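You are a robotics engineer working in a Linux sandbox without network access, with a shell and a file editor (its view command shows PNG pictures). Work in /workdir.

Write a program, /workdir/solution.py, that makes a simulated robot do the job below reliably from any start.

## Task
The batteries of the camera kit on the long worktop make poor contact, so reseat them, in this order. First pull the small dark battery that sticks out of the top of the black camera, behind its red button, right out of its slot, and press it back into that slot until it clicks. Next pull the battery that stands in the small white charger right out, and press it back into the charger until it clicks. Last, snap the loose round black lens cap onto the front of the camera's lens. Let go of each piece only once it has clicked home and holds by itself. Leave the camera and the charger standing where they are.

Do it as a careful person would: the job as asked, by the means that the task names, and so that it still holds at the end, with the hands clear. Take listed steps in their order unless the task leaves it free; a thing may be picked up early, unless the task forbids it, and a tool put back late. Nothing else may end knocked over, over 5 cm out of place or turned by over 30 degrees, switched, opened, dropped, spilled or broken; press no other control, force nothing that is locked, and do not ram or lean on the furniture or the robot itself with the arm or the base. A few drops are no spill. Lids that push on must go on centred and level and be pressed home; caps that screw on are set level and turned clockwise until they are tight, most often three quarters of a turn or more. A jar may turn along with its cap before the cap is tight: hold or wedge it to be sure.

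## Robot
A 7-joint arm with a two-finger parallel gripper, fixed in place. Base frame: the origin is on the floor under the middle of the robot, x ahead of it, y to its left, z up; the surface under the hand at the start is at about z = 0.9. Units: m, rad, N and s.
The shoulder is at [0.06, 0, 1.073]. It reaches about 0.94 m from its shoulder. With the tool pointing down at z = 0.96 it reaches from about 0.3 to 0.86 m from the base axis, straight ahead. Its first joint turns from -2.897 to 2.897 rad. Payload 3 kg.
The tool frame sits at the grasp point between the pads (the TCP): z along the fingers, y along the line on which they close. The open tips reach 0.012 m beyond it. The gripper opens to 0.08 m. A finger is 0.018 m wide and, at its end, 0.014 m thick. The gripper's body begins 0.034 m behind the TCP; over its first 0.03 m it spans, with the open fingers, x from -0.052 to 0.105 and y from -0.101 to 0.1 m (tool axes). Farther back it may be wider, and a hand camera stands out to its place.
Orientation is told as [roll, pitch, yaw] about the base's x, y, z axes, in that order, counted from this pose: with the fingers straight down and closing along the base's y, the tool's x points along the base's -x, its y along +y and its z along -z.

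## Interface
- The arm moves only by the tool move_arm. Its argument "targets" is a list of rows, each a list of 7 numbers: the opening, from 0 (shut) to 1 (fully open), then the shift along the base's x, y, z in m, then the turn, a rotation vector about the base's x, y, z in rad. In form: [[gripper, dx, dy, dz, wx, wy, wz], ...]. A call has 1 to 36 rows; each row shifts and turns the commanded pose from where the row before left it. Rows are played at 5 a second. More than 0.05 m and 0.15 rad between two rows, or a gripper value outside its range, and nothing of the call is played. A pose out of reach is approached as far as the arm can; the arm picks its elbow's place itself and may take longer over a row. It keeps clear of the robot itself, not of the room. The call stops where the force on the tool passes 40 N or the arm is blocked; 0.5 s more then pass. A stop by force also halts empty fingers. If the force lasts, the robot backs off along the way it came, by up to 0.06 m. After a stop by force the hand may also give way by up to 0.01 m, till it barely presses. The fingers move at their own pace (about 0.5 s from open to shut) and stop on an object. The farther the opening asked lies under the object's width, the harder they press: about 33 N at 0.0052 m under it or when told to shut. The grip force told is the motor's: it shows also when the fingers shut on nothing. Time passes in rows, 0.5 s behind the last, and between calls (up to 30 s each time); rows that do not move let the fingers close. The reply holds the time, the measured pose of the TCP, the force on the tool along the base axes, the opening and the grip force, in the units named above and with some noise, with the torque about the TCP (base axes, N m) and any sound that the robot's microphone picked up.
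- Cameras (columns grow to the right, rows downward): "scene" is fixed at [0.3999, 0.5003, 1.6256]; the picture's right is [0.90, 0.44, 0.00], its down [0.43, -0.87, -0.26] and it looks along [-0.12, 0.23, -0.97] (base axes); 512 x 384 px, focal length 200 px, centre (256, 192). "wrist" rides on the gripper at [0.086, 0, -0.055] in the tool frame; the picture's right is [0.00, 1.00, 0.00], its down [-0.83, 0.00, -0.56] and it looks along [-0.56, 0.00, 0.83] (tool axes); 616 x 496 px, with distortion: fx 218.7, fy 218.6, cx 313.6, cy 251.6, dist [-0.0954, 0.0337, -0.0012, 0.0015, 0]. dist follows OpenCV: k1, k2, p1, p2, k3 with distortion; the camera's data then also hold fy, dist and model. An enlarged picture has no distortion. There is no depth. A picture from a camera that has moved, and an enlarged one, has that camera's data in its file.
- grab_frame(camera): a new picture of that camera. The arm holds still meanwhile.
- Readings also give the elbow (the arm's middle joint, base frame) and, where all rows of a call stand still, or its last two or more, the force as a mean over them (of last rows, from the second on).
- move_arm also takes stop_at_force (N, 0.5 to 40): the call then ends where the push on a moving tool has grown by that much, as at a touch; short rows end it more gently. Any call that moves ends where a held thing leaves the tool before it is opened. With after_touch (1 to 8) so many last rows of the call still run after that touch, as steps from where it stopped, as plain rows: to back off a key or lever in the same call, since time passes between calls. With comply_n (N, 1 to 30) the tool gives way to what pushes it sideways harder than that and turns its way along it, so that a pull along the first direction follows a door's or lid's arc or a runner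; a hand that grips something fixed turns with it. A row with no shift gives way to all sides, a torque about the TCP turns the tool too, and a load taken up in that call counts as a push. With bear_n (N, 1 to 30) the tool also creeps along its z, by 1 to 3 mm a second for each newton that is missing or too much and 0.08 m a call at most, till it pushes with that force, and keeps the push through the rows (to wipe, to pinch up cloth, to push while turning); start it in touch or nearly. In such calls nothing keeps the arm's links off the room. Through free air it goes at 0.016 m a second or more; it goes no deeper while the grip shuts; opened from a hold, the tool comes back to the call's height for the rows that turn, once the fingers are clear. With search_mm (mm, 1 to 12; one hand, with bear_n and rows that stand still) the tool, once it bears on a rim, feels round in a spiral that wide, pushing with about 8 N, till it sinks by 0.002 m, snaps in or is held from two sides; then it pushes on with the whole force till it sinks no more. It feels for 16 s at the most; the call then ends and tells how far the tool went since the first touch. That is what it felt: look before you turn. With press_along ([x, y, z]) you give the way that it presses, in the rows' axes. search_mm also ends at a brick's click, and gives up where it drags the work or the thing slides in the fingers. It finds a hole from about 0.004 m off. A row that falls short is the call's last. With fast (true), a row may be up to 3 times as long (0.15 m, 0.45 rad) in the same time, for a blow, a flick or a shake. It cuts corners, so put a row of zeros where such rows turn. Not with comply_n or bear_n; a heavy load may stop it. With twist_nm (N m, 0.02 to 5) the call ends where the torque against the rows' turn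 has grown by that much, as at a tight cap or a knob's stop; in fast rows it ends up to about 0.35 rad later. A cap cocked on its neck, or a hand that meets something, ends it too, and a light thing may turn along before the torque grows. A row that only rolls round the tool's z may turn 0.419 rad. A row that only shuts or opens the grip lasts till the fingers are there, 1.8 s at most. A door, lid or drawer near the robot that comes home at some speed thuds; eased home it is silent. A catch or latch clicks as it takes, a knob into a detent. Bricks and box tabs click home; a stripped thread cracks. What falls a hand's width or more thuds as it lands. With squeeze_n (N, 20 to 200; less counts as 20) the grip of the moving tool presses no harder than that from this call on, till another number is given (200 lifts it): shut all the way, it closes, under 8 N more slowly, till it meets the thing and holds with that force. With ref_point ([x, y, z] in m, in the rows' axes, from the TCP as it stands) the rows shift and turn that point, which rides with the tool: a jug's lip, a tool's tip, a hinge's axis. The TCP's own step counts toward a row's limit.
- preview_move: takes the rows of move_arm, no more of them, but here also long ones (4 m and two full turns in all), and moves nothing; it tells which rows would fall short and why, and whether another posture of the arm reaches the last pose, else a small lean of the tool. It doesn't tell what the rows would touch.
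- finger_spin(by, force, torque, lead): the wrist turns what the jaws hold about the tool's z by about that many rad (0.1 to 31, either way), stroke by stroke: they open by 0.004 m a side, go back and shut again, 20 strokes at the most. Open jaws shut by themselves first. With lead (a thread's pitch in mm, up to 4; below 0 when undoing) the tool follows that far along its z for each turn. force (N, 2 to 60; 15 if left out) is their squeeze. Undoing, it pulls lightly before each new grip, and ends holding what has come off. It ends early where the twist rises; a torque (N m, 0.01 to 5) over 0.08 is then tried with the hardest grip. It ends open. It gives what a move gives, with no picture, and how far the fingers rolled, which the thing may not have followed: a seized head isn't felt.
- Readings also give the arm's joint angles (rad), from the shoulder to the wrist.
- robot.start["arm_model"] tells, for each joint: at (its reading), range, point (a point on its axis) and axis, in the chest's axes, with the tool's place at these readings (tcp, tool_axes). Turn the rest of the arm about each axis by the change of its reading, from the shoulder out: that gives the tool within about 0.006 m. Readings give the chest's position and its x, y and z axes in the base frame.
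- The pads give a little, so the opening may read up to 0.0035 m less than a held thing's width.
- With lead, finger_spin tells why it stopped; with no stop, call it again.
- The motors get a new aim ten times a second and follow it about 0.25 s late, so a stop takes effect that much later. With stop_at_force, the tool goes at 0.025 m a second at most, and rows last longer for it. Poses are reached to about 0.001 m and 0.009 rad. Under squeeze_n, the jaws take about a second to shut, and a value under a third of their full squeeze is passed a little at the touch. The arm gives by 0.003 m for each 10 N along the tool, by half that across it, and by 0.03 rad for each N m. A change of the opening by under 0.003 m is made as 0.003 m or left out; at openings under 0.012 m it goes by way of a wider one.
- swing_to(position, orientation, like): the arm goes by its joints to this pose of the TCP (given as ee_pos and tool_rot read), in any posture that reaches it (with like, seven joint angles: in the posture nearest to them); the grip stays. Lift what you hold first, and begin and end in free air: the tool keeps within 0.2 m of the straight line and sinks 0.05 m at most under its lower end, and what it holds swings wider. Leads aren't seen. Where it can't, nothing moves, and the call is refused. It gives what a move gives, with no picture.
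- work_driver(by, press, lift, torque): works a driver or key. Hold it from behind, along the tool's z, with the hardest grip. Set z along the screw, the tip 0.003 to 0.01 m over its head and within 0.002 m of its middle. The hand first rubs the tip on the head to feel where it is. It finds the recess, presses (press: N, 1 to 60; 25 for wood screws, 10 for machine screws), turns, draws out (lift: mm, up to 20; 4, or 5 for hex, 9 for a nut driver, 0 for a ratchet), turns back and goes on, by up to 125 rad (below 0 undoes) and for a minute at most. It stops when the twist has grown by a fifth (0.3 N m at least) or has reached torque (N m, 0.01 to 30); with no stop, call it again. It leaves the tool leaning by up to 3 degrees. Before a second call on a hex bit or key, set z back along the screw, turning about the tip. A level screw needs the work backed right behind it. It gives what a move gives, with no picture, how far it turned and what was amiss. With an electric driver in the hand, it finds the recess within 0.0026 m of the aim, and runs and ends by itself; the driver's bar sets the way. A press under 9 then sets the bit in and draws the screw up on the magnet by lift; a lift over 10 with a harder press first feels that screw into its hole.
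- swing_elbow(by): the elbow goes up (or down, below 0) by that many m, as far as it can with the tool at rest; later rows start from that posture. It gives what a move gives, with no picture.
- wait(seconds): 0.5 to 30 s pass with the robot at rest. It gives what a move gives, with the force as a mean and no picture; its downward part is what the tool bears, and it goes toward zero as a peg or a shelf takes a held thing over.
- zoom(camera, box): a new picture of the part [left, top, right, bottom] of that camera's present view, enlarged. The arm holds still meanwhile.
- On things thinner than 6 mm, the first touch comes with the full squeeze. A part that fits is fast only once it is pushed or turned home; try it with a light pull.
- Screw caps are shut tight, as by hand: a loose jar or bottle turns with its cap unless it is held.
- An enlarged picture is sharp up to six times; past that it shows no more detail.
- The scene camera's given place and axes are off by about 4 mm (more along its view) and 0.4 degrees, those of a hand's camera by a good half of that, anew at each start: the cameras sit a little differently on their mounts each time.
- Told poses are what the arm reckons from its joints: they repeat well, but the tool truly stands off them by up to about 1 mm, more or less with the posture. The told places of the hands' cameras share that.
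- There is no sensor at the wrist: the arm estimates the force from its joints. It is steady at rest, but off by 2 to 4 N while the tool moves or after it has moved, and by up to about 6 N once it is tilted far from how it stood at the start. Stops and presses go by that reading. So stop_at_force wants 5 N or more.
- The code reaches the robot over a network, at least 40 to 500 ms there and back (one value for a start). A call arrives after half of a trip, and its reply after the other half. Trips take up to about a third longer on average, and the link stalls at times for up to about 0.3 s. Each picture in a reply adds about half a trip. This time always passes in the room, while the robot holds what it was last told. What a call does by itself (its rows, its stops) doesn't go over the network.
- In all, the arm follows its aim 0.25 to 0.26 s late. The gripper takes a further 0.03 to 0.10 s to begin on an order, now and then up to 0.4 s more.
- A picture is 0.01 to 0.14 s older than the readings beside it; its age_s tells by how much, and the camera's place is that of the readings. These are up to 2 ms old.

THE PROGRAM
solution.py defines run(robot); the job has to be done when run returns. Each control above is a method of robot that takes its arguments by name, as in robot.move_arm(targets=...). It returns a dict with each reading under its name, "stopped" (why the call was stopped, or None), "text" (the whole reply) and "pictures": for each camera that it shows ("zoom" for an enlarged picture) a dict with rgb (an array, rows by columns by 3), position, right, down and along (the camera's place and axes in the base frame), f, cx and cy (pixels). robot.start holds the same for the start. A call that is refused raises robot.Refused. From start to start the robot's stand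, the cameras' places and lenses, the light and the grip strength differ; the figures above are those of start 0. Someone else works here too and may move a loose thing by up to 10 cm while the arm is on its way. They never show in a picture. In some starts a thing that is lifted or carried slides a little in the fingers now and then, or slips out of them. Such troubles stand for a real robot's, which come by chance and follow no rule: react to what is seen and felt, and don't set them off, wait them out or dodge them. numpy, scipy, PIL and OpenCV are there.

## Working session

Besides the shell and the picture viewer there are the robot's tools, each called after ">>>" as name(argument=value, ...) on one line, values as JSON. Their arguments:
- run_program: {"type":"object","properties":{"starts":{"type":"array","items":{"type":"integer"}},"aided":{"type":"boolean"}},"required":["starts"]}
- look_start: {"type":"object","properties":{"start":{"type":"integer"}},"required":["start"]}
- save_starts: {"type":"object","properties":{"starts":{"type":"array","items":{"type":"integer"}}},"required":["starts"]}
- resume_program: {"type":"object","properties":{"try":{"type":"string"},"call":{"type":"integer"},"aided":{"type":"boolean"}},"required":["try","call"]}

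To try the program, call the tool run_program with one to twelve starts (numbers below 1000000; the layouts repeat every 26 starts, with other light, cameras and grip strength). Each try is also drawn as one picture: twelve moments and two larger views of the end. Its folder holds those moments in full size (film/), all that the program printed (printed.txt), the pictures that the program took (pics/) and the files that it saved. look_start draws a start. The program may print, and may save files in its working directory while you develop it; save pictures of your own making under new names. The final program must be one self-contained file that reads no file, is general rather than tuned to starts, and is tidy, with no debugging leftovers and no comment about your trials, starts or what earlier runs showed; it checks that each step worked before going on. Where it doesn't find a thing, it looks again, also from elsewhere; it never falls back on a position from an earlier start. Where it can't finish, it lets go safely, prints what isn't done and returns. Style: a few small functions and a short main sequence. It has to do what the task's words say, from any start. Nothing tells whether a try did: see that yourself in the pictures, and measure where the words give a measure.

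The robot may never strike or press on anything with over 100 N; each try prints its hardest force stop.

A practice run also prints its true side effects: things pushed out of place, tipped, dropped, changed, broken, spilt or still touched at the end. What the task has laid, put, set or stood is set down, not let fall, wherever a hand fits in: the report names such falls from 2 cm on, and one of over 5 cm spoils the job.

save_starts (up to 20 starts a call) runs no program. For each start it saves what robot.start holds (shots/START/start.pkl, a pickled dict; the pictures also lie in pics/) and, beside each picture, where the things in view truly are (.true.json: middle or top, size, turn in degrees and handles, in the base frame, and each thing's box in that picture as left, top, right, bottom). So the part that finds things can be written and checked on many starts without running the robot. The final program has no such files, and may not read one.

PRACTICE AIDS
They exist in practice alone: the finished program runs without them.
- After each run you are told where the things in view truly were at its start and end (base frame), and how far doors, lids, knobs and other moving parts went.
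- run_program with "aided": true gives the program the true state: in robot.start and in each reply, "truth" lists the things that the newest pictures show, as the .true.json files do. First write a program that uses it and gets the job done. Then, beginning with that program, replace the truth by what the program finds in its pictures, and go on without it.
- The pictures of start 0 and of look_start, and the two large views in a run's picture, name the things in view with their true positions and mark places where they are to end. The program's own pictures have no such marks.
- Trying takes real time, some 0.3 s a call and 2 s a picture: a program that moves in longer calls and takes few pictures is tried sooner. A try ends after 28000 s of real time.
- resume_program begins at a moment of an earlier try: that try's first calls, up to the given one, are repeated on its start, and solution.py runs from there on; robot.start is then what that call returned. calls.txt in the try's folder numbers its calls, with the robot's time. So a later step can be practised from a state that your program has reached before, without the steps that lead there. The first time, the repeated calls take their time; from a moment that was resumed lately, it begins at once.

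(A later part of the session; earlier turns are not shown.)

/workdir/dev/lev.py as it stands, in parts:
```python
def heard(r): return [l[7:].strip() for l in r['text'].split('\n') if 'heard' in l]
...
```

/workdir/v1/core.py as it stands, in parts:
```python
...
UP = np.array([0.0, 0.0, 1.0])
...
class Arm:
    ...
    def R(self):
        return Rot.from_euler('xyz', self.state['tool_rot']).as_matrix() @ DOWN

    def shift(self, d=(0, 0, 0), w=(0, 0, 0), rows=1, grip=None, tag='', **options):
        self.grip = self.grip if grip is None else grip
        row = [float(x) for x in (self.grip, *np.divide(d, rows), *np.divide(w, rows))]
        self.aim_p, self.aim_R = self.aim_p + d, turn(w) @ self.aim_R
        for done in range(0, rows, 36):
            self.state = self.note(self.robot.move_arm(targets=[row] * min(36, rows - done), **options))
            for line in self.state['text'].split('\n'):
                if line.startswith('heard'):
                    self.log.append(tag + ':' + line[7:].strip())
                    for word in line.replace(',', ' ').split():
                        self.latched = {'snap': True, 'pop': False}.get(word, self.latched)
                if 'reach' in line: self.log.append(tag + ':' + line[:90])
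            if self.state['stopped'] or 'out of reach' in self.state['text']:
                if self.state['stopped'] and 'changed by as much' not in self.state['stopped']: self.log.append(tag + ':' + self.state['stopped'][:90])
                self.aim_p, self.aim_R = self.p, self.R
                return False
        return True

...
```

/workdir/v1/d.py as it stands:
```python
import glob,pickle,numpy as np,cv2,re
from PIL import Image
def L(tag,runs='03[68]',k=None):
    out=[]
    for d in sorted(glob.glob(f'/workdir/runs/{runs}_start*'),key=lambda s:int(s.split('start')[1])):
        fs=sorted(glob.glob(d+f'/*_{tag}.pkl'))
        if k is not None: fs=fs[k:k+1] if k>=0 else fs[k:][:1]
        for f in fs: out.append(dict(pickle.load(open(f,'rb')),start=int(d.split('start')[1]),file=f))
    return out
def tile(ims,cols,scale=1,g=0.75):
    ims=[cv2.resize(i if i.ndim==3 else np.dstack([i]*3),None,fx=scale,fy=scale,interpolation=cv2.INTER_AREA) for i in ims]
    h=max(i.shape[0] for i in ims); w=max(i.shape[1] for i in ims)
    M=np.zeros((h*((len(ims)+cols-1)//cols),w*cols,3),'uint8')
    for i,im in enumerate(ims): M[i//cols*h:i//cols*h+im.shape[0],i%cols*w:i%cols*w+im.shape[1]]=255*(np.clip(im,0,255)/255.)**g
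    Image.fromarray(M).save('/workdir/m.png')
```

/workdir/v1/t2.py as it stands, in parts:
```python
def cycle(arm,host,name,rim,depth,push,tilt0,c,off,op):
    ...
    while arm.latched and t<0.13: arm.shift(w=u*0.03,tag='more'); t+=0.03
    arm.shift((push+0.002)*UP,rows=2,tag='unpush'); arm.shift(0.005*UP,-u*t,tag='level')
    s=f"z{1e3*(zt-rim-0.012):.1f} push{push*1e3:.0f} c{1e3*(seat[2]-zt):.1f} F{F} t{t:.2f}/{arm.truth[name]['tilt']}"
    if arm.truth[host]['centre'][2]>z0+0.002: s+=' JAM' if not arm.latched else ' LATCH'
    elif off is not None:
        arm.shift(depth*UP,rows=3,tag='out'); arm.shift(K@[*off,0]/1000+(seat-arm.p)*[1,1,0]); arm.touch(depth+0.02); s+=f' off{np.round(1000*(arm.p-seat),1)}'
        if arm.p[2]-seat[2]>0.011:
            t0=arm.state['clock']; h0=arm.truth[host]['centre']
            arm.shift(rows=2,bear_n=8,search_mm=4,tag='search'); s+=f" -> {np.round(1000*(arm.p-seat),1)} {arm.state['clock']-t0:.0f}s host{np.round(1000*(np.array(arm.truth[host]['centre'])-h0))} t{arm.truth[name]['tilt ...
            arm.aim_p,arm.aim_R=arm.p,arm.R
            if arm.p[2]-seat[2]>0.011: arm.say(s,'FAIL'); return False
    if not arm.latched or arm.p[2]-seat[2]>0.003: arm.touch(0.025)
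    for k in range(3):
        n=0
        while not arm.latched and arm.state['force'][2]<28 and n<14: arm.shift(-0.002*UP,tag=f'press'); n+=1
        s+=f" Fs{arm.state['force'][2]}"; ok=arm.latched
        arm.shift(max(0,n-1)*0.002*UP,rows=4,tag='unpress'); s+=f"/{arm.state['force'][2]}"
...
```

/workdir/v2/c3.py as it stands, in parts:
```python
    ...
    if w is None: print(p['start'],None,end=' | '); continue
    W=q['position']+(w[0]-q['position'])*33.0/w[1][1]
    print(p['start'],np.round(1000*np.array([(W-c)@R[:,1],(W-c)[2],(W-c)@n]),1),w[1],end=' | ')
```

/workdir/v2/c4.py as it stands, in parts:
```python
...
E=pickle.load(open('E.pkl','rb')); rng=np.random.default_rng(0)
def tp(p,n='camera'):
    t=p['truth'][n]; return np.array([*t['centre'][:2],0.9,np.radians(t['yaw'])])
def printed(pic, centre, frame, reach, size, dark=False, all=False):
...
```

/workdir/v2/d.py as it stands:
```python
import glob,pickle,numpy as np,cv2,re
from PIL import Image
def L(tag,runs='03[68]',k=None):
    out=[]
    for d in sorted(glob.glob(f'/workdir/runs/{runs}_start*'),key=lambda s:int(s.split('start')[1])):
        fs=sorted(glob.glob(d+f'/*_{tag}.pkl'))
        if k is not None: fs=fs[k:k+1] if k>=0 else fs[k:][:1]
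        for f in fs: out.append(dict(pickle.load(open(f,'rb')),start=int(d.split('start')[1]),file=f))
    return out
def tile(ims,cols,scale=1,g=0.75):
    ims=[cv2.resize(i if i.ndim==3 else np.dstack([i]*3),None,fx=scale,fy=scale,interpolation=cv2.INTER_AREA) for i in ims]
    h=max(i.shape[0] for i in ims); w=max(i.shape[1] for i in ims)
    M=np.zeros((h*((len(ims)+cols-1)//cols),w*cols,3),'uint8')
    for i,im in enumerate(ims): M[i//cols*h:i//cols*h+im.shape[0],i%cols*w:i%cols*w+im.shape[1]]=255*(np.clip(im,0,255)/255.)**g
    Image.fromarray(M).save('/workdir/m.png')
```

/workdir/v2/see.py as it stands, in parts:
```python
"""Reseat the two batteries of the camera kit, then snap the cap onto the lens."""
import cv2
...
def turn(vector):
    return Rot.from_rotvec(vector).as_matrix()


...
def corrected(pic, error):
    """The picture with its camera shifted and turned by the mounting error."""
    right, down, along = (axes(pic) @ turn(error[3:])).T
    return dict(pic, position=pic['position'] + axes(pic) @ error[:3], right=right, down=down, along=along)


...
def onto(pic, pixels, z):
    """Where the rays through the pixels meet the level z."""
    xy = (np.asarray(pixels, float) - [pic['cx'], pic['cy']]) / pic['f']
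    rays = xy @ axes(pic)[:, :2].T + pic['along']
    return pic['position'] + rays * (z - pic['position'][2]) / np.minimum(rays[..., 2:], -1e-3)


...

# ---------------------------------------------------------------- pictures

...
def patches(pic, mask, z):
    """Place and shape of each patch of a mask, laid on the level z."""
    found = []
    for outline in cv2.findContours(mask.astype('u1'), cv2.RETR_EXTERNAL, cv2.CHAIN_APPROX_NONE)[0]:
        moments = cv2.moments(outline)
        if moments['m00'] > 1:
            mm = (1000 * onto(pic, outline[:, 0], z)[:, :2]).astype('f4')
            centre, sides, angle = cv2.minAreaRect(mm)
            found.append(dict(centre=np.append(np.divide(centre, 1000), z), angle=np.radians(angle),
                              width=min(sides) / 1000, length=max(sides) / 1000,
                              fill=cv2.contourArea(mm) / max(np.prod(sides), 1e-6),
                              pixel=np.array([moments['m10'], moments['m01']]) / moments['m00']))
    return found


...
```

```bash
cd /workdir/v2; cat > c5.py <<'E'
from c4 import *
for p in L('end'):
    t=tp(p); q=corrected(p,E[p['start']]); K=turn(UP*t[3]); c=np.array(p['truth']['lens cap']['centre'])
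    F=np.stack([K[:,0],UP,-K[:,1]],1)
    w=printed(q,c-K[:,1]*0.0045,F,0.01,(0.033,0.006,0.003,0.002))
    print(p['start'],np.round(K.T@(c-t[:3])*1e3,1),p['truth']['lens cap']['size'],None if w is None else np.round(K.T@(w[0]-t[:3])*1e3,1))
p=L('low')[3]; print(p['truth']['lens cap'],p['truth']['camera battery'],p['truth']['spare battery'])
print(L('capgrip')[3]['truth']['lens cap'])
for p in L('out'):
    for n,dz in (('camera battery',0.0315),('spare battery',0.0175)):
      if n in p['truth']:
        c=np.array(p['truth'][n]['centre']); d=p['R'].T@(c-p['p'])
        if np.linalg.norm(d)<0.05:
            q=corrected(p,E[p['start']]); R=p['R']; F=R[:,[1,2,0]]
            w=printed(q,p['p']+R@[0.0075,0,dz],F,0.004,(0.007,0.006,0.006,0.0005),all=p['start']==3)
            print(p['start'],n[:3],None if w is None else (np.round(R.T@(w[0]-p['p'])*1e3,1).tolist(),round(float(np.linalg.norm(w[1])*1e3),1),round(float(w[2]),1)),end='|')
E
python c5.py
```

```text
1 [  1.8 -66.   37. ] [0.059, 0.059, 0.009] None
3 [  2. -66.  37.] [0.059, 0.059, 0.009] None
4 [  2.7 -66.1  37. ] [0.059, 0.059, 0.009] None
5 [  2. -66.  37.] [0.059, 0.059, 0.009] None
6 [  3.2 -65.7  37. ] [0.059, 0.059, 0.009] None
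7 [  2.7 -65.5  37. ] [0.059, 0.059, 0.009] None
8 [  0.9 -65.   37. ] [0.059, 0.059, 0.009] [  1.2 -69.5  38.6]
9 [  2. -66.  37.] [0.059, 0.059, 0.009] None
10 [  1. -66.  37.] [0.059, 0.059, 0.009] None
11 [  2. -66.  37.] [0.059, 0.059, 0.009] None
12 [  2. -66.  37.] [0.059, 0.059, 0.009] [  3.1 -70.5  39.2]
13 [  2.8 -66.1  37. ] [0.059, 0.059, 0.009] None
14 [  2. -66.  37.] [0.059, 0.059, 0.009] None
{'name': 'lens cap', 'centre': [0.558, -0.363, 0.935], 'size': [0.059, 0.059, 0.009], 'yaw': 94.0, 'tilt': 88, 'foot_top_z': [0.895, 0.975]} {'name': 'camera battery', 'centre': [0.699, -0.312, 0.963], 'size': [0.03, 0.015, 0.04], 'yaw': -91.0, 'tilt': 0, 'foot_top_z': [0.943, 0.983]} {'name': 'spare battery', 'centre': [0.732, -0.152, 0.948], 'size': [0.03, 0.015, 0.04], 'yaw': -90.0, 'tilt': 0, 'foot_top_z': [0.928, 0.968]}
{'name': 'lens cap', 'centre': [0.499, -0.55, 0.905], 'size': [0.059, 0.059, 0.009], 'yaw': -90.0, 'tilt': 0, 'foot_top_z': [0.9, 0.909]}
1 cam ([7.5, -0.1, 33.0], 6.4, 6.0)|1 spa ([7.5, 0.1, 18.6], 6.4, 6.2)|2 cam ([7.5, -0.2, 33.1], 6.2, 6.2)|    0.3 6.2000003 6.0
3 cam ([7.5, -0.5, 31.9], 6.2, 6.0)|    0.3 6.0 6.0
3 spa ([7.5, -0.3, 18.2], 6.0, 6.0)|4 cam ([7.5, 0.4, 31.0], 6.2, 6.0)|4 spa ([7.5, 0.4, 19.3], 6.2, 6.2)|5 spa ([7.5, 0.5, 17.6], 6.0, 6.0)|6 cam ([7.5, -0.3, 31.2], 6.0, 6.0)|6 spa ([7.5, -0.6, 17.5], 6.0, 5.8)|7 cam ([7.5, -0.4, 30.9], 6.0, 5.8)|7 spa ([7.5, 0.2, 18.1], 5.8, 5.8)|8 cam ([7.5, -0.3, 31.2], 6.0, 6.0)|8 spa ([7.5, -0.5, 17.6], 6.0, 6.0)|9 cam ([7.5, -0.4, 31.4], 6.0, 5.8)|9 spa ([7.5, -0.3, 18.3], 6.0, 5.8)|10 cam ([7.5, -0.8, 32.2], 6.4, 6.2)|10 spa ([7.5, -0.9, 17.4], 6.0, 6.0)|11 cam ([7.5, 0.2, 33.7], 6.2, 6.0)|11 spa ([7.5, -0.5, 18.0], 6.0, 6.0)|12 cam ([7.5, -0.1, 35.4], 6.0, 6.0)|12 spa ([7.5, -0.1, 18.1], 6.0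, 5.8)|13 cam ([7.5, -0.3, 32.0], 6.0, 6.0)|13 spa ([7.5, -0.3, 18.2], 6.0, 6.0)|14 cam ([7.5, 0.5, 31.5], 6.2, 6.0)|14 spa ([7.5, 0.3, 18.3], 6.0, 5.8)|
```

```bash
cd /workdir/v2; cat > main.py <<'E'
"""Reseat the two batteries of the camera kit, then snap the cap onto the lens."""
import pickle  #D
from collections import namedtuple

import cv2
import numpy as np
from scipy.optimize import least_squares
from scipy.spatial.transform import Rotation as Rot

UP = np.array([0.0, 0.0, 1.0])
DOWN = np.diag([-1.0, 1.0, -1.0])
TABLE = 0.9
TIPS = 0.012

# A pose is (x, y, z, yaw) of a thing's foot. The thing's own x runs across it, its y from front to back.
BUTTON = np.array([-0.0520, -0.0040, 0.0753])
DIAL_MARK = np.array([0.0442, 0.0181, 0.0862])
FLASH = np.array([0.0022, -0.0231, 0.0881])
CAP_SEAT = np.array([0.002, -0.0695, 0.039])
CHARGER_TEXT = np.array([0.0, -0.0221, 0.025])

CAP_RADIUS = 0.0293
CAP_FACE = 0.009
PAD_CORNER = np.array([-0.009, 0.0, TIPS])
PICK_LEAN = np.radians(48)
FIT_LEAN = PICK_LEAN - np.pi / 2
BATTERY_HALF = 0.0075
ARROW_HEIGHT = 0.0105

# Prints: size, the widest stroke, the widest gap between letters, and 1 if light or -1 if dark.
Print = namedtuple('Print', 'length width stroke gap shade')
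CAP_WORD = Print(0.0326, 0.006, 0.003, 0.002, 1)
CHARGER_WORD = Print(0.0386, 0.0035, 0.002, 0.004, -1)
FLASH_WINDOW = Print(0.0195, 0.004, 0.007, 0.0005, 1)
ARROW = Print(0.0061, 0.006, 0.006, 0.0005, 1)


class Failed(Exception):
    """A step cannot be finished."""


# ---------------------------------------------------------------- geometry

def turn(vector):
    return Rot.from_rotvec(vector).as_matrix()


def hand(yaw, lean):
    """Tool axes with the wrist camera facing the yaw; a lean below 0 swings the fingers that way."""
    return turn(UP * yaw) @ turn([0, lean, 0]) @ DOWN


def heading(vector):
    return np.arctan2(vector[1], vector[0])


def nearest(angle, to, period=2 * np.pi):
    return angle - period * np.round((angle - to) / period)


def own_axes(pose):
    return turn(UP * pose[3])


def facing(pose):
    """Yaw of a hand that looks at the thing's front."""
    return pose[3] + np.pi / 2


def place(pose, local):
    """Base coordinates of a point on a thing that stands at the pose."""
    return pose[:3] + own_axes(pose) @ local


def level(vector):
    return vector * [1, 1, 0]


# ---------------------------------------------------------------- pictures

def axes(pic):
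    return np.stack([pic['right'], pic['down'], pic['along']], 1)


def matrix(pic, fy):
    return np.array([[pic['f'], 0, pic['cx']], [0, fy, pic['cy']], [0, 0, 1]])


def corrected(pic, error):
    """The picture with its camera shifted and turned by the mounting error."""
    right, down, along = (axes(pic) @ turn(error[3:])).T
    return dict(pic, position=pic['position'] + axes(pic) @ error[:3], right=right, down=down, along=along)


def project(pic, points):
    d = (points - pic['position']) @ axes(pic)
    return d[..., :2] / np.maximum(d[..., 2:], 1e-6) * pic['f'] + [pic['cx'], pic['cy']]


def onto(pic, pixels, z):
    """Where the rays through the pixels meet the level z."""
    xy = (np.asarray(pixels, float) - [pic['cx'], pic['cy']]) / pic['f']
    rays = xy @ axes(pic)[:, :2].T + pic['along']
    return pic['position'] + rays * (z - pic['position'][2]) / np.minimum(rays[..., 2:], -1e-3)


def flattened(pic, centre, frame, half, step):
    """Log brightness on a square of the frame's x-y plane, and the point that each cell shows."""
    x, y = np.meshgrid(*[np.arange(-half, half + step / 2, step)] * 2)
    grid = centre + np.dstack([x, y]) @ frame[:, :2].T
    grey = cv2.GaussianBlur(pic['rgb'].mean(2).astype('f4'), (0, 0), 0.8)
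    pixels = project(pic, grid).astype('f4')
    return cv2.remap(np.log(grey + 10), pixels, None, cv2.INTER_LINEAR, borderMode=cv2.BORDER_REPLICATE), grid


def outlines(mask):
    return cv2.findContours(mask.astype('u1'), cv2.RETR_EXTERNAL, cv2.CHAIN_APPROX_NONE)[0]


def middle(outline):
    moments = cv2.moments(outline)
    return np.array([moments['m10'], moments['m01']]) / moments['m00']


def patches(pic, mask, z):
    """Place and shape of each patch of a mask, laid on the level z."""
    found = []
    for outline in (o for o in outlines(mask) if cv2.contourArea(o) > 1):
        mm = (1000 * onto(pic, outline[:, 0], z)[:, :2]).astype('f4')
        centre, sides, _ = cv2.minAreaRect(mm)
        found.append(dict(centre=np.append(np.divide(centre, 1000), z), pixel=middle(outline),
                          width=min(sides) / 1000, length=max(sides) / 1000,
                          fill=cv2.contourArea(mm) / max(np.prod(sides), 1e-6)))
    return found


def find_print(pic, sign, centre, frame, reach):
    """Middle and long side of a print on the frame's x-y plane near the centre, or None."""
    step = 0.0002
    face, grid = flattened(pic, centre, frame, reach + sign.length / 2, step)
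    ink = cv2.morphologyEx(sign.shade * face, cv2.MORPH_TOPHAT, np.ones((int(sign.stroke / step) | 1,) * 2))
    gap = cv2.getStructuringElement(cv2.MORPH_ELLIPSE, (int(sign.gap / step) | 1,) * 2)
    for contrast in (0.3, 0.15, 0.5, 0.8):
        for outline in outlines(cv2.morphologyEx((ink > contrast).astype('u1'), cv2.MORPH_CLOSE, gap)):
            corners = cv2.boxPoints(cv2.minAreaRect(outline))
            short, long = sorted(np.diff(corners[:3], axis=0) * step, key=np.linalg.norm)
            if (abs(np.linalg.norm(long) - sign.length) < max(0.08 * sign.length, 0.0012)
                    and abs(np.linalg.norm(short) - sign.width) < 0.0012):
                return grid[0, 0] + frame[:, :2] @ middle(cv2.convexHull(outline)) * step, frame[:, :2] @ long
    return None


# ---------------------------------------------------------------- the things in the pictures

def red_patches(pic):
    r, g, b = cv2.GaussianBlur(pic['rgb'].astype('f4'), (0, 0), 0.8).transpose(2, 0, 1)
    return patches(pic, np.minimum(r - g, r - 2 * g + b) / (r + 25) > 0.15, TABLE + BUTTON[2])


def button_spots(pic):
    found = [p for p in red_patches(pic) if 0.004 < p['width'] and p['length'] < 0.03]
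    return [p['centre'] for p in sorted(found, key=lambda p: abs(p['width'] - 0.013))]


def charger_spots(pic):
    """Middles of white patches of the charger's size."""
    white = cv2.GaussianBlur(pic['rgb'].min(2), (0, 0), 0.8)
    mask = (white > 1.5 * cv2.medianBlur(white, 151) + 8).astype('u1')
    found = patches(pic, cv2.morphologyEx(mask, cv2.MORPH_OPEN, np.ones((2, 2))), TABLE + 0.018)
    return [p['centre'] for p in found if 0.06 < p['width'] and p['length'] < 0.11 and p['fill'] > 0.5]


def cap_spots(pic):
    """Middles of dark discs of the cap's size, the clearest first."""
    step = 0.002
    plan, grid = flattened(pic, onto(pic, [pic['cx'], pic['cy']], TABLE + 0.7 * CAP_FACE), np.eye(3), 0.5, step)
    score, radius, mid = 0, CAP_RADIUS / step, (len(plan) - 1) / 2
    for angle in np.linspace(0, 2 * np.pi, 32, endpoint=False):
        inner, outer = (cv2.getRectSubPix(plan, plan.shape, (mid + r * np.cos(angle), mid + r * np.sin(angle)))
                        for r in (radius - 1.5, radius + 2))
        score = score + np.clip((outer - inner) / 0.2, -1, 1) / 32
    peaks = np.argwhere((score == cv2.dilate(score, np.ones((25, 25)))) & (score > 0.6))
    return [grid[i, j] for i, j in sorted(peaks, key=lambda ij: -score[tuple(ij)])]


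def see_camera(pic):
    """The camera's pose and (landmark, pixel) pairs from its red button and dial mark, or None."""
    reds, span = red_patches(pic), DIAL_MARK - BUTTON
    for button in (p['pixel'] for p in reds if 0.008 < p['width'] and p['length'] < 0.022):
        for mark in (p['pixel'] for p in reds if p['width'] < 0.005 and 0.003 < p['length'] < 0.014):
            start = onto(pic, button, TABLE + BUTTON[2])
            seen = onto(pic, mark, TABLE + DIAL_MARK[2]) - start
            if abs(np.linalg.norm(seen) - np.linalg.norm(span)) < 0.006:
                yaw = heading(seen) - heading(span)
                return np.append(start - turn(UP * yaw) @ BUTTON, yaw), [(BUTTON, button), (DIAL_MARK, mark)]
    return None


def follow_camera(pic, pose):
    """The pose shifted to where the picture shows the camera's button, or None."""
    expected = place(pose, BUTTON)
    for button in (p['pixel'] for p in red_patches(pic) if 0.008 < p['width'] and p['length'] < 0.022):
        moved = onto(pic, button, expected[2]) - expected
        if np.linalg.norm(moved) < 0.015:
            return pose + np.append(moved, 0)
    return None


def follow_charger(pic, pose, reach=0.015):
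    """The charger's pose from the word on its top, near the given pose, or None."""
    word = find_print(pic, CHARGER_WORD, place(pose, CHARGER_TEXT), own_axes(pose), reach)
    if word is None:
        return None
    yaw = nearest(heading(word[1]), pose[3], np.pi)
    return np.append(word[0] - turn(UP * yaw) @ CHARGER_TEXT, yaw)


# A slot: the middle of its rim on the host, its depth, the opening that clears its battery, the host's finder.
Slot = namedtuple('Slot', 'rim depth clear follow')
CAMERA_SLOT = Slot(np.array([-0.0487, 0.023, 0.072]), 0.030, 0.41, follow_camera)
CHARGER_SLOT = Slot(np.array([0.0, 0.006, 0.043]), 0.016, 0.55, follow_charger)


# ---------------------------------------------------------------- the arm

class Arm:
    """Keeps the commanded pose, the wrist camera's mounting error and the last click heard."""

    def __init__(self, robot):
        self.robot, self.state = robot, robot.start
        self.grip, self.latched, self.mount_error = 1.0, True, np.zeros(6)
        self.aim_p, self.aim_R = self.p, self.R
        self.log, self.truth, self.n = [], {}, 0  #D
        self.lens = robot.grab_frame(camera='wrist')['pictures']['wrist']
        self.lens_place = self.R.T @ (self.lens['position'] - self.p)
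        self.lens_axes = self.R.T @ axes(self.lens)

    @property
    def p(self):
        return np.array(self.state['ee_pos'])

    @property
    def R(self):
        return Rot.from_euler('xyz', self.state['tool_rot']).as_matrix() @ DOWN

    @property
    def opening(self):
        return self.state['opening']

    @property
    def load(self):
        return self.state['force'][2]

    def angles(self):
        """Commanded yaw and lean of the hand."""
        return heading(self.aim_R[:, 1]) - np.pi / 2, np.arctan2(self.aim_R[2, 0], -self.aim_R[2, 2])

    def play(self, rows, **options):
        """Play rows of move_arm; False if they were cut short."""
        for first in range(0, len(rows), 36):
            self.state = self.robot.move_arm(targets=rows[first:first + 36], **options)
            for line in self.state['text'].splitlines():
                for word in line.replace(',', ' ').split() if line.startswith('heard') else ():
                    self.latched = {'snap': True, 'pop': False}.get(word, self.latched)
                if line.startswith('heard') or 'reach' in line: self.log.append(f'[{caller()}:{line[:50].replace("heard: ", "")}]')  #D
            if self.state['stopped'] and 'changed by as much' not in self.state['stopped']: self.log.append(f'[{caller()}:{self.state["stopped"][:70]}]')  #D
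            if self.state['stopped'] or 'out of reach' in self.state['text']:
                self.aim_p, self.aim_R = self.p, self.R
                return False
        return True

    def move(self, p, yaw=None, lean=None, step=0.04, rows=None, grip=None, **options):
        """Go straight to a pose, turning the way round that the wrist allows; False if cut short."""
        (yaw0, lean0), free = self.angles(), np.radians(47)
        start = np.array([nearest(yaw0, heading(self.aim_p) + free), lean0])
        end = np.array([nearest(yaw0 if yaw is None else yaw, heading(p) + free), lean0 if lean is None else lean])
        rows = rows or 1 + int(max(np.linalg.norm(p - self.aim_p) / step, np.linalg.norm(end - start) / 0.11))
        way = [self.aim_R] + [hand(*angles) for angles in np.linspace(start, end, rows + 1)[1:]]
        turns = [Rot.from_matrix(after @ before.T).as_rotvec() for before, after in zip(way, way[1:])]
        shift, self.aim_p, self.aim_R = (p - self.aim_p) / rows, p, way[-1]
        self.grip = self.grip if grip is None else grip
        return self.play([np.r_[self.grip, shift, w].tolist() for w in turns], **options)

    def shift(self, by, **options):
        return self.move(self.aim_p + by, **options)

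    def go(self, p, *angles, **options):
        """A move through free air, which nothing should stop."""
        for _ in range(2):
            if self.move(p, *angles, **options) or not self.state['stopped']:
                return
            if 'left the tool' not in self.state['stopped']:
                break
        raise Failed('the way is blocked')

    def set_grip(self, grip):
        self.shift(0, rows=3, grip=grip)

    def touch(self, depth):
        """Sink until something is felt; False if nothing was."""
        return not self.shift(-depth * UP, step=0.002, stop_at_force=6)

    def view(self):
        pic = self.robot.grab_frame(camera='wrist')['pictures']['wrist']
        rgb = cv2.undistort(pic['rgb'], matrix(pic, pic['fy']), np.array(pic['dist']), None, matrix(pic, pic['f']))
        self.keep(dict(pic, rgb=rgb))  #D
        return corrected(dict(pic, rgb=rgb), self.mount_error)

    def zoom(self, point, radius):
        """An enlarged picture of what lies within the radius of a point."""
        lens, ray = self.lens, (self.R.T @ (point - self.p) - self.lens_place) @ self.lens_axes
        pixel = cv2.projectPoints(ray, np.zeros(3), np.zeros(3), matrix(lens, lens['fy']), np.array(lens['dist']))[0]
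        size = np.array(lens['rgb'].shape[1::-1])
        half = size * np.clip(radius * lens['f'] / np.linalg.norm(ray) / size[0], 1 / 12, 1 / 2)
        centre = np.clip(pixel.ravel(), half, size - half)
        box = np.r_[centre - half, centre + half].astype(int).tolist()
        reply = self.robot.zoom(camera='wrist', box=box)
        self.truth.update({t['name']: t for t in reply.get('truth') or []}); self.keep(reply['pictures']['zoom'])  #D
        return corrected(reply['pictures']['zoom'], self.mount_error)
#D{
    def keep(self, pic):
        self.n += 1
        pickle.dump(dict(corrected(pic, self.mount_error), p=self.p, R=self.R, opening=self.opening, truth=dict(self.truth), error=self.mount_error), open(f'{self.n:03d}_{caller()}.pkl', 'wb'))

    def say(self, *a):
        a = [np.round(x * 1000, 1).tolist() if isinstance(x, (np.ndarray, np.floating)) else x for x in a]
        print(f"{self.state['clock']:.0f}s #{self.n}", *self.log, *a, file=open('log.txt', 'a')); self.log = []

    def off(self, name, pose):
        t = self.truth.get(name)
        return '' if t is None or pose is None else f"err{np.round(1000 * own_axes(pose).T @ (pose[:3] - t['centre']), 1)[:2]}/{np.degrees(nearest(pose[3] - np.radians(t['yaw']), 0)):.1f}"


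def caller():
    import sys
    f = sys._getframe(1)
    while 'self' in f.f_locals or f.f_code.co_name.startswith('<'): f = f.f_back
    return f.f_code.co_name
#D}


# ---------------------------------------------------------------- finding the things

def look_for(arm, name, stations, spots, examine):
    """From one station after another, examine the likely spots until the thing is found."""
    for station in stations:
        arm.go(*station, grip=1)
        for spot in [s for s in spots(arm.view()) if 0.3 < np.hypot(*s[:2]) < 0.92][:3]:
            found = examine(spot)
            arm.say('examine', name, spot, found is not None)  #D
            if found is not None:
                return found
    raise Failed(f'the {name} was not found')


def stations_by(camera):
    offsets = [(0.08, -0.1, 0.25), (-0.15, -0.14, 0.25), (0.2, -0.22, 0.25), (0, -0.22, 0.25), (0.08, -0.1, 0.25)]
    return [(place(camera, offset), facing(camera), 0) for offset in offsets]


def survey_camera(arm, guess):
    """The camera's pose from three sides, which also tell the wrist camera's mounting error; or None."""
    sights = []
    for roll in (-0.96, 0.96, 0):
        arm.go(place(guess, 0.153 * UP), facing(guess) + roll, 0)
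        pic = arm.zoom(place(guess, BUTTON[2] * UP), 0.08)
        seen = see_camera(pic)
        if seen is None:
            return None
        sights += [(pic, *pair) for pair in seen[1]]

    def misses(x):
        pose = np.insert(x[:3], 2, TABLE)
        pixels = [project(corrected(pic, x[3:]), place(pose, local)) - pixel for pic, local, pixel in sights]
        return np.r_[np.ravel(pixels) / 0.5, x[3:6] / 0.002, x[6:] / 0.003]

    fit = least_squares(misses, np.r_[np.delete(seen[0], 2), np.zeros(6)], x_scale=0.001)
    arm.say('survey', round(float(np.abs(fit.fun).max()), 1), fit.x[3:], arm.off('camera', np.insert(fit.x[:3], 2, TABLE)))  #D
    if np.abs(fit.fun).max() > 6:
        return None
    arm.mount_error = arm.mount_error + fit.x[3:]
    return np.insert(fit.x[:3], 2, TABLE)


def find_camera(arm, stations):
    def examine(spot):
        seen = see_camera(arm.zoom(spot, 0.14))
        return seen and survey_camera(arm, seen[0])

    return look_for(arm, 'camera', stations, button_spots, examine)


def find_charger(arm, camera):
    def examine(spot):
        guess = np.r_[spot[:2], TABLE, camera[3]]
        arm.go(place(guess, [0, -0.03, 0.125]), facing(guess), 0)
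        return follow_charger(arm.zoom(spot, 0.07), guess, 0.03)

    return look_for(arm, 'charger', stations_by(camera), charger_spots, examine)


def find_cap(arm, camera):
    """The place on the worktop under the cap's middle, seen from where it can be picked."""
    def examine(spot):
        arm.go(level(spot) + (TABLE + 0.18) * UP, pick_yaw(spot) - 0.6, 0)
        arm.go(level(spot) + (TABLE + 0.1) * UP, pick_yaw(spot), 0.3)
        word = find_print(arm.zoom(spot, 0.06), CAP_WORD, level(spot) + (TABLE + CAP_FACE) * UP, np.eye(3), 0.025)
        return word and word[0] - CAP_FACE * UP

    return look_for(arm, 'lens cap', stations_by(camera), cap_spots, examine)


def aim_at_lens(arm, camera):
    """The camera's pose as seen from above its front, with the hand leaning as it fits the cap; or None."""
    for height in (0.16, 0.14):
        arm.go(place(camera, CAP_SEAT + [0, -0.03, height]), facing(camera), FIT_LEAN, step=0.03)
        pic = arm.zoom(place(camera, 0.08 * UP), 0.08)
        seen = see_camera(pic)
        if seen is None:
            continue
        pose, pairs = seen
        window = find_print(pic, FLASH_WINDOW, place(pose, FLASH), own_axes(pose) @ turn([1.0, 0, 0]), 0.006)
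        if window is not None:
            pairs.append((FLASH, project(pic, window[0])))
            pose = least_squares(lambda x: np.ravel([project(pic, place(x, a)) - b for a, b in pairs]), pose).x
        arm.say('lens', len(pairs), pose[2] - TABLE, arm.off('camera', pose))  #D
        return pose
    return None
E
cat > c6.py <<'E'
from d import *; from main import *
import main
E=pickle.load(open('E.pkl','rb')); rng=np.random.default_rng(0)
def tp(p,n='camera'):
    t=p['truth'][n]; return np.array([*t['centre'][:2],0.9,np.radians(t['yaw'])])
ims=[]
for p in L('front'):
    t=tp(p); q=corrected(p,E[p['start']]); g,pairs=see_camera(q)
    F=own_axes(g)@turn([1.0,0,0]); w=None
    for wd in (0.004,0.006,0.008,0.002):
        w=find_print(q,FLASH_WINDOW._replace(width=wd),place(g,FLASH),F,0.006)
        if w: break
    f=flattened(q,place(g,FLASH),F,0.016,0.0002)[0]; ims.append(np.exp(f)-10)
    if w is None: print(p['start'],None); continue
    pairs.append((FLASH,project(q,w[0])))
    r=least_squares(lambda x:np.concatenate([project(q,place(x,l))-px for l,px in pairs]),g)
    print(p['start'],wd,np.round(np.linalg.norm(w[1])*1e3,1),np.round(turn(-UP*t[3])@(r.x-t)[:3]*1e3,1),round((r.x-t)[3]*57.3,1),np.round(np.abs(r.fun).max(),2))
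tile(ims,9,1)
for p in L('out'):
    for n,dz in (('camera battery',0.0315),('spare battery',0.0175)):
      if n in p['truth']:
        c=np.array(p['truth'][n]['centre']); d=p['R'].T@(c-p['p'])
        if np.linalg.norm(d)<0.05:
            q=corrected(p,E[p['start']]); R=p['R']; F=R[:,[1,2,0]]
            w=find_print(q,ARROW,p['p']+R@[0.0075,0,dz],F,0.006)
            print(p['start'],n[:3],None if w is None else (np.round(R.T@(w[0]-p['p'])*1e3,1)[1:].tolist()),end='|')
E
python c6.py
```

```text
1 0.006 18.4 [ 0.4 -1.3 -0.7] -0.1 0.42
3 0.006 18.6 [0.2 0.1 0.1] 0.0 0.17
4 0.006 18.6 [-0.3  0.5 -0. ] -0.5 0.34
5 0.004 18.4 [-2.3 -1.4 -3.7] -4.5 24.6
6 0.006 18.6 [-0.2  0.3 -0.1] 0.1 0.27
6 0.006 18.6 [0.3 0.9 0.2] 0.5 0.12
6 0.006 18.6 [-0.6  0.9 -0.1] -0.0 0.2
7 0.006 18.4 [ 0.1  0.7 -0.1] -0.3 0.43
7 0.006 18.4 [ 0.2 -0.2 -0.2] 0.1 0.38
7 0.006 18.4 [-0.3  0.2 -0.3] -0.3 0.43
8 0.006 18.4 [ 0.3 -0.1 -0. ] -0.3 0.22
9 0.006 18.3 [-0.  -1.  -0.9] 0.9 2.85
10 0.006 18.6 [ 1.  0. -0.] 0.2 0.14
11 0.006 18.6 [ 0.7 -0.6  0.3] 0.7 1.64
12 0.006 18.8 [0.8 0.5 0.3] 0.2 0.28
13 0.006 18.4 [-0.3  0.1 -0.3] -0.2 0.14
14 0.004 18.6 [-2.5 -1.5 -2.9] -4.6 25.44
1 cam [-0.1, 32.1]|1 spa [0.1, 17.7]|2 cam [-0.2, 32.2]|3 cam [-0.5, 31.1]|3 spa [-0.3, 17.4]|4 cam [0.4, 30.1]|4 spa [0.5, 18.4]|5 spa [0.5, 16.7]|6 cam [-0.3, 30.3]|6 spa [-0.6, 16.7]|7 cam [-0.3, 30.1]|7 spa [0.2, 17.3]|8 cam [-0.3, 30.3]|8 spa [-0.5, 16.7]|9 cam [-0.4, 30.5]|9 spa [-0.3, 17.4]|10 cam [-0.8, 31.2]|10 spa [-0.9, 16.4]|11 cam [0.2, 32.9]|11 spa [-0.5, 17.2]|12 cam [-0.2, 34.6]|12 spa [-0.0, 17.3]|13 cam [-0.3, 31.2]|13 spa [-0.4, 17.3]|14 cam [0.5, 30.6]|14 spa [0.3, 17.5]|
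```

View /workdir/m.png

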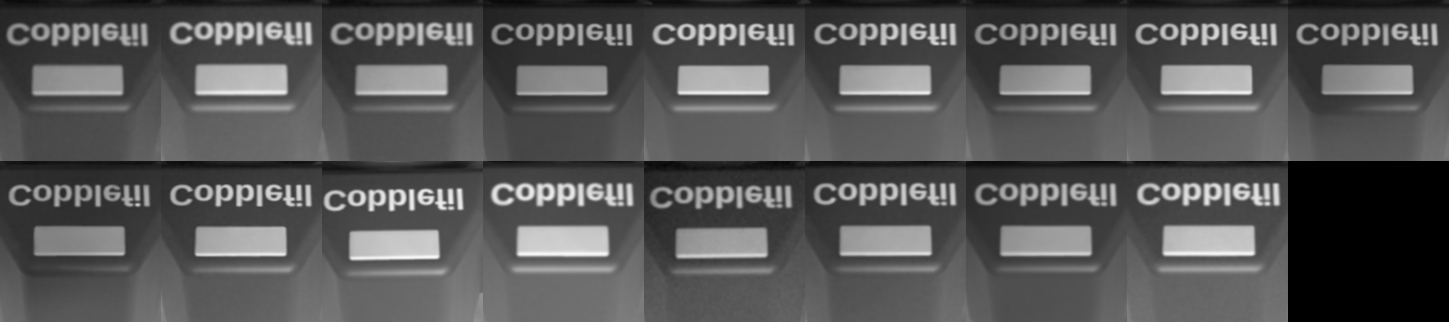

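```bash
cd /workdir/v2; python - <<'E'
s=open('main.py').read()
s=s.replace("FLASH_WINDOW = Print(0.0195, 0.004, 0.007, 0.0005, 1)","FLASH_WINDOW = Print(0.0185, 0.006, 0.008, 0.0005, 1)").replace("ARROW_HEIGHT = 0.0105","ARROW_HEIGHT = 0.0113")
s=s.replace("""                return grid[0, 0] + frame[:, :2] @ middle(cv2.convexHull(outline)) * step, frame[:, :2] @ long
""","""                point = grid[0, 0] + frame[:, :2] @ middle(cv2.convexHull(outline)) * step
                if np.linalg.norm(point - centre) < reach:
                    return point, frame[:, :2] @ long
""").replace("own_axes(pose) @ turn([1.0, 0, 0]), 0.006)","own_axes(pose) @ turn([1.0, 0, 0]), 0.004)")
s+='''

# ---------------------------------------------------------------- the batteries

def holds_battery(arm):
    return 0.026 < arm.opening < 0.033


def watch(arm, slot, pose):
    """The host's pose as a close look at its slot shows it, or None."""
    return slot.follow(arm.zoom(place(pose, slot.rim + [0, -0.018, -0.005]), 0.05), pose)


def release(arm, slot, pose):
    arm.set_grip(slot.clear)
    arm.go(level(arm.aim_p) + (place(pose, slot.rim)[2] + 0.05) * UP, step=0.012)


def grip_battery(arm, slot, pose, aside):
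    """Shut the fingers on the battery with their tips on the slot's rim; False if they don't get there."""
    low = place(pose, slot.rim + [aside, 0, TIPS])
    arm.go(low + 0.028 * UP, facing(pose), 0, grip=slot.clear)
    arm.shift(level(low - arm.p))
    if slot.clear > 0.45:
        if arm.touch(0.022):
            return False
        arm.set_grip(0.395)
    arm.touch(arm.aim_p[2] - low[2] + 0.008)
    arm.say('seat', own_axes(pose).T @ (arm.p - low), 'F', arm.load)  #D
    if abs(arm.p[2] - low[2]) > 0.002:
        return False
    if not arm.latched:
        arm.shift(0.004 * UP)
    arm.set_grip(0)
    return holds_battery(arm)


def lever(arm):
    """Rock the fingertips on the rim: that draws the battery off its catch while holding its host down."""
    arm.shift(-0.006 * UP, rows=2)
    for lean in (-0.05, -0.08, -0.11, -0.13):
        arm.shift(0, lean=lean, rows=2)
        if not arm.latched:
            break
    arm.shift(0.008 * UP, rows=2)
    arm.say('lever', lean, arm.latched)  #D


def pull_out(arm, slot, pose):
    """Pull the battery right out. Returns the host's pose and the TCP's place over the slot, or None."""
    seat, before = arm.p, watch(arm, slot, pose)
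    if arm.latched:
        lever(arm)
    arm.shift(0.005 * UP, lean=0)
    after = watch(arm, slot, pose)
    arm.say('lifted', None if before is None or after is None else (after - before)[:3], arm.latched, arm.opening)  #D
    if arm.latched or before is None or after is None or np.linalg.norm((after - before)[:3]) > 0.0022:
        arm.touch(0.015)
        return None
    arm.move(level(arm.aim_p) + (seat[2] + 0.052) * UP, step=0.01)
    arm.say('out', arm.p - seat, arm.opening)  #D
    if not holds_battery(arm):
        return None
    return after, seat + (after - before)[:3]


def arrow_miss(arm, slot, pose):
    """How far the battery, standing on the rim, is off the slot, by the arrow on its face."""
    frame, wanted = own_axes(pose), place(pose, slot.rim + [0, -BATTERY_HALF, ARROW_HEIGHT])
    pic = arm.zoom(wanted, 0.04)
    arrow = find_print(pic, ARROW, wanted, frame @ turn([np.pi / 2, 0, 0]), 0.012)
    return np.zeros(3) if arrow is None else onto(pic, project(pic, arrow[0]), wanted[2]) - wanted


def enter_slot(arm, slot, pose, seat):
    """Lower the battery into its slot, correcting where it lands on the rim; False if it doesn't go in."""
    def inside():
        return arm.p[2] - seat[2] < slot.depth - 0.005

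    arm.move(seat + (slot.depth + 0.007) * UP, step=0.01)
    arm.shift(level(seat - arm.p))
    for attempt in range(6):
        arm.touch(slot.depth + 0.02)
        arm.say('enter', own_axes(pose).T @ (arm.p - seat), arm.opening)  #D
        if not inside() and attempt % 2:
            arm.shift(0, rows=2, bear_n=8, search_mm=4)
            arm.aim_p, arm.aim_R = arm.p, arm.R
            arm.say('search', own_axes(pose).T @ (arm.p - seat), arm.opening)  #D
        if inside() or not holds_battery(arm):
            return holds_battery(arm)
        aim = arm.p - arrow_miss(arm, slot, pose) + 0.004 * UP
        arm.say('arrow', own_axes(pose).T @ (aim - arm.p))  #D
        arm.shift(0.004 * UP)
        arm.move(aim)
        arm.shift(level(aim - arm.p))
    return False


def press_home(arm):
    """Press until the catch clicks, then take the load off; False if it doesn't hold."""
    for _ in range(3):
        start = arm.aim_p
        while not arm.latched and arm.load < 30 and start[2] - arm.aim_p[2] < 0.03 and arm.shift(-0.002 * UP):
            pass
        arm.say('press', start[2] - arm.aim_p[2], 'F', arm.load, arm.latched)  #D
        if start[2] - arm.aim_p[2] > 0.002:
            arm.move(start - 0.002 * UP, step=0.003)
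        if arm.latched:
            return True
    return False


def press_top(arm, slot, pose):
    """Press a battery that sits loose in its slot home with the shut fingertips."""
    above = place(pose, slot.rim + [0, 0, 0.04 - slot.depth + TIPS + 0.01])
    arm.go(above, grip=0.1, rows=4)
    arm.shift(-0.02 * UP, step=0.002, stop_at_force=16)
    arm.go(above + 0.015 * UP)
    arm.say('top', arm.latched)  #D


def reseat(arm, slot, find_host):
    """Pull a battery right out of its slot and press it back until it clicks."""
    arm.latched, pose = True, find_host()
    for aside in (0.0003, -0.0005, 0.0008, -0.0012, 0, -0.0005, 0.0008):
        arm.go(place(pose, slot.rim + 0.05 * UP), facing(pose), 0, grip=slot.clear)
        seen = watch(arm, slot, pose)
        arm.say('hover', None if seen is None else (seen - pose)[:3], arm.off('camera' if slot is CAMERA_SLOT else 'battery charger', seen))  #D
        if seen is None:
            pose = find_host()
            continue
        pose = seen
        out = grip_battery(arm, slot, pose, aside) and pull_out(arm, slot, pose)
        if out and enter_slot(arm, slot, *out):
            break
        if out and holds_battery(arm):
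            raise Failed('the battery does not go back into its slot')
        release(arm, slot, pose)
    else:
        raise Failed('the battery could not be pulled out')
    press_home(arm)
    release(arm, slot, pose)
    arm.say('released', arm.latched)  #D
    for _ in range(2):
        if not arm.latched:
            press_top(arm, slot, out[0])
    if not arm.latched:
        raise Failed('the battery did not click home')
    arm.go(level(arm.aim_p) + (TABLE + 0.125) * UP)
    return pose


# ---------------------------------------------------------------- the lens cap

def pick_yaw(spot):
    return heading(spot) + np.radians(165)


def holds_cap(arm):
    return 0.052 < arm.opening < 0.062


def pick_cap(arm, spot):
    """Take the cap by its rim with the hand leaning, so that it can be stood on edge; False if missed."""
    low = spot - hand(pick_yaw(spot), PICK_LEAN) @ PAD_CORNER
    arm.go(low + 0.04 * UP, pick_yaw(spot), PICK_LEAN, grip=0.95)
    arm.go(low + 0.006 * UP, step=0.02)
    arm.touch(0.02)
    arm.set_grip(0)
    arm.say('capgrip', arm.p - low, arm.opening)  #D
    arm.go(arm.aim_p + 0.04 * UP, step=0.02)
    return holds_cap(arm)


def cap_in_hand(arm):
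    """The middle of the held cap's face in the tool frame, or None."""
    frame = hand(0, PICK_LEAN).T
    expected = arm.p + arm.R @ (PAD_CORNER + frame @ UP * CAP_FACE)
    pic = arm.zoom(expected, 0.045)
    word = find_print(pic, CAP_WORD._replace(length=0.032), expected, arm.R @ frame, 0.012)
    if word is None:
        return None
    face = pic['position'] + (word[0] - pic['position']) * CAP_WORD.length / np.linalg.norm(word[1])
    arm.say('inhand', frame.T @ arm.R.T @ (face - expected))  #D
    return arm.R.T @ (face - arm.p)


def tcp_at_seat(camera, face):
    return place(camera, CAP_SEAT) - hand(facing(camera), FIT_LEAN) @ face


def tap_on(arm, camera):
    """Bring the cap before the lens and snap it on with a short quick push, which the camera's mass stands."""
    ahead = own_axes(camera)[:, 1]
    seat = tcp_at_seat(camera, PAD_CORNER + hand(0, PICK_LEAN).T @ UP * CAP_FACE)
    arm.go(seat - 0.09 * ahead + 0.03 * UP, facing(camera), FIT_LEAN, step=0.025)
    for back in (0.075, 0.048):
        if holds_cap(arm):
            arm.go(seat - back * ahead, step=0.025)
    face = cap_in_hand(arm) if holds_cap(arm) else None
    if face is None:
        return False
    stroke = tcp_at_seat(camera, face) - arm.p
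    arm.say('stroke', own_axes(camera).T @ stroke)  #D
    arm.latched, arm.aim_R = False, arm.R
    arm.shift(stroke * (1 + 0.012 / np.linalg.norm(stroke)), yaw=facing(camera), lean=FIT_LEAN, rows=1, fast=True)
    arm.say('tap', arm.latched, own_axes(camera).T @ (arm.p - tcp_at_seat(camera, face)), arm.state['force'])  #D
    return arm.latched


def cap_is_on(arm, camera):
    seat, frame = place(camera, CAP_SEAT), own_axes(camera) @ turn([np.pi / 2, 0, 0])
    word = find_print(arm.zoom(seat, 0.05), CAP_WORD, seat, frame, 0.012)
    arm.say('on', None if word is None else own_axes(camera).T @ (word[0] - seat), arm.latched)  #D
    return arm.latched and word is not None


def fit_cap(arm, camera):
    """Snap the cap onto the lens and leave the camera where it stood."""
    home = None
    for _ in range(6):
        seen = aim_at_lens(arm, camera)
        if seen is None and holds_cap(arm):
            raise Failed('the lens was not found')
        if seen is None:
            camera = find_camera(arm, stations_by(camera))
            continue
        camera, ahead = seen, own_axes(seen)[:, 1]
        home = camera if home is None else home
        if not holds_cap(arm):
            if not pick_cap(arm, find_cap(arm, camera)):
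                continue
            arm.go(level(arm.aim_p) + (TABLE + 0.08) * UP, None, 0.2)
        if tap_on(arm, camera):
            arm.shift(0.001 * UP)
            face = PAD_CORNER + hand(0, PICK_LEAN).T @ UP * CAP_FACE
            arm.shift(ahead * ((tcp_at_seat(home, face) - arm.p) @ ahead), rows=6)
        if arm.latched and holds_cap(arm):
            arm.set_grip(0.9)
            arm.go(arm.aim_p - 0.04 * ahead, step=0.015)
            done = cap_is_on(arm, camera + np.append(ahead * ((home - camera)[:3] @ ahead), 0))
            arm.go(arm.aim_p + 0.15 * UP)
            if done:
                return
        else:
            arm.go(arm.aim_p - 0.03 * ahead, step=0.015)
    raise Failed('the cap did not snap on')


# ---------------------------------------------------------------- the job

def let_go(arm):
    """Set down whatever is held and take the hand clear."""
    if arm.grip == 0 and arm.opening > 0.005:
        arm.touch(arm.p[2] - TABLE)
    arm.set_grip(min(1, arm.opening / 0.08 + 0.1))
    for _ in range(2):
        arm.move(level(arm.aim_p) + max(arm.aim_p[2], TABLE + 0.125) * UP, step=0.02)


def run(robot):
    arm = Arm(robot)
    undone = ['reseat the camera battery', 'reseat the charger battery', 'fit the lens cap']
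    try:
        around = [(turn(UP * a) @ arm.p, heading(arm.p) + a, 0) for a in (0, 0.5, -0.5, 1, -1, 0)]
        camera = reseat(arm, CAMERA_SLOT, lambda: find_camera(arm, [(arm.p, None, 0)] + around))
        undone.pop(0)
        reseat(arm, CHARGER_SLOT, lambda: find_charger(arm, camera))
        undone.pop(0)
        arm.go(place(camera, [-0.1, -0.12, 0.2]), grip=1)
        fit_cap(arm, camera)
        arm.say('DONE')  #D
    except (Failed, robot.Refused) as trouble:
        arm.say('FAILED', str(trouble))  #D
        let_go(arm)
        print(f'Stopped: {trouble}. Not done: {", ".join(undone)}.')
'''
open('main.py','w').write(s)
E
cat > build.py <<'E'
import sys,re
s=open('/workdir/v2/main.py').read()
if len(sys.argv)>1 and sys.argv[1]=='final':
    s=re.sub(r'#D\{.*?#D\}\n','',s,flags=re.S); s=''.join(l for l in s.splitlines(True) if not l.rstrip().endswith('#D'))
elif len(sys.argv)>1: s+='\n\n'+open(sys.argv[1]).read()
open('/workdir/solution.py','w').write(s); compile(s,'s','exec')
E
python build.py; wc -l main.py
```

```text
706 main.py
```

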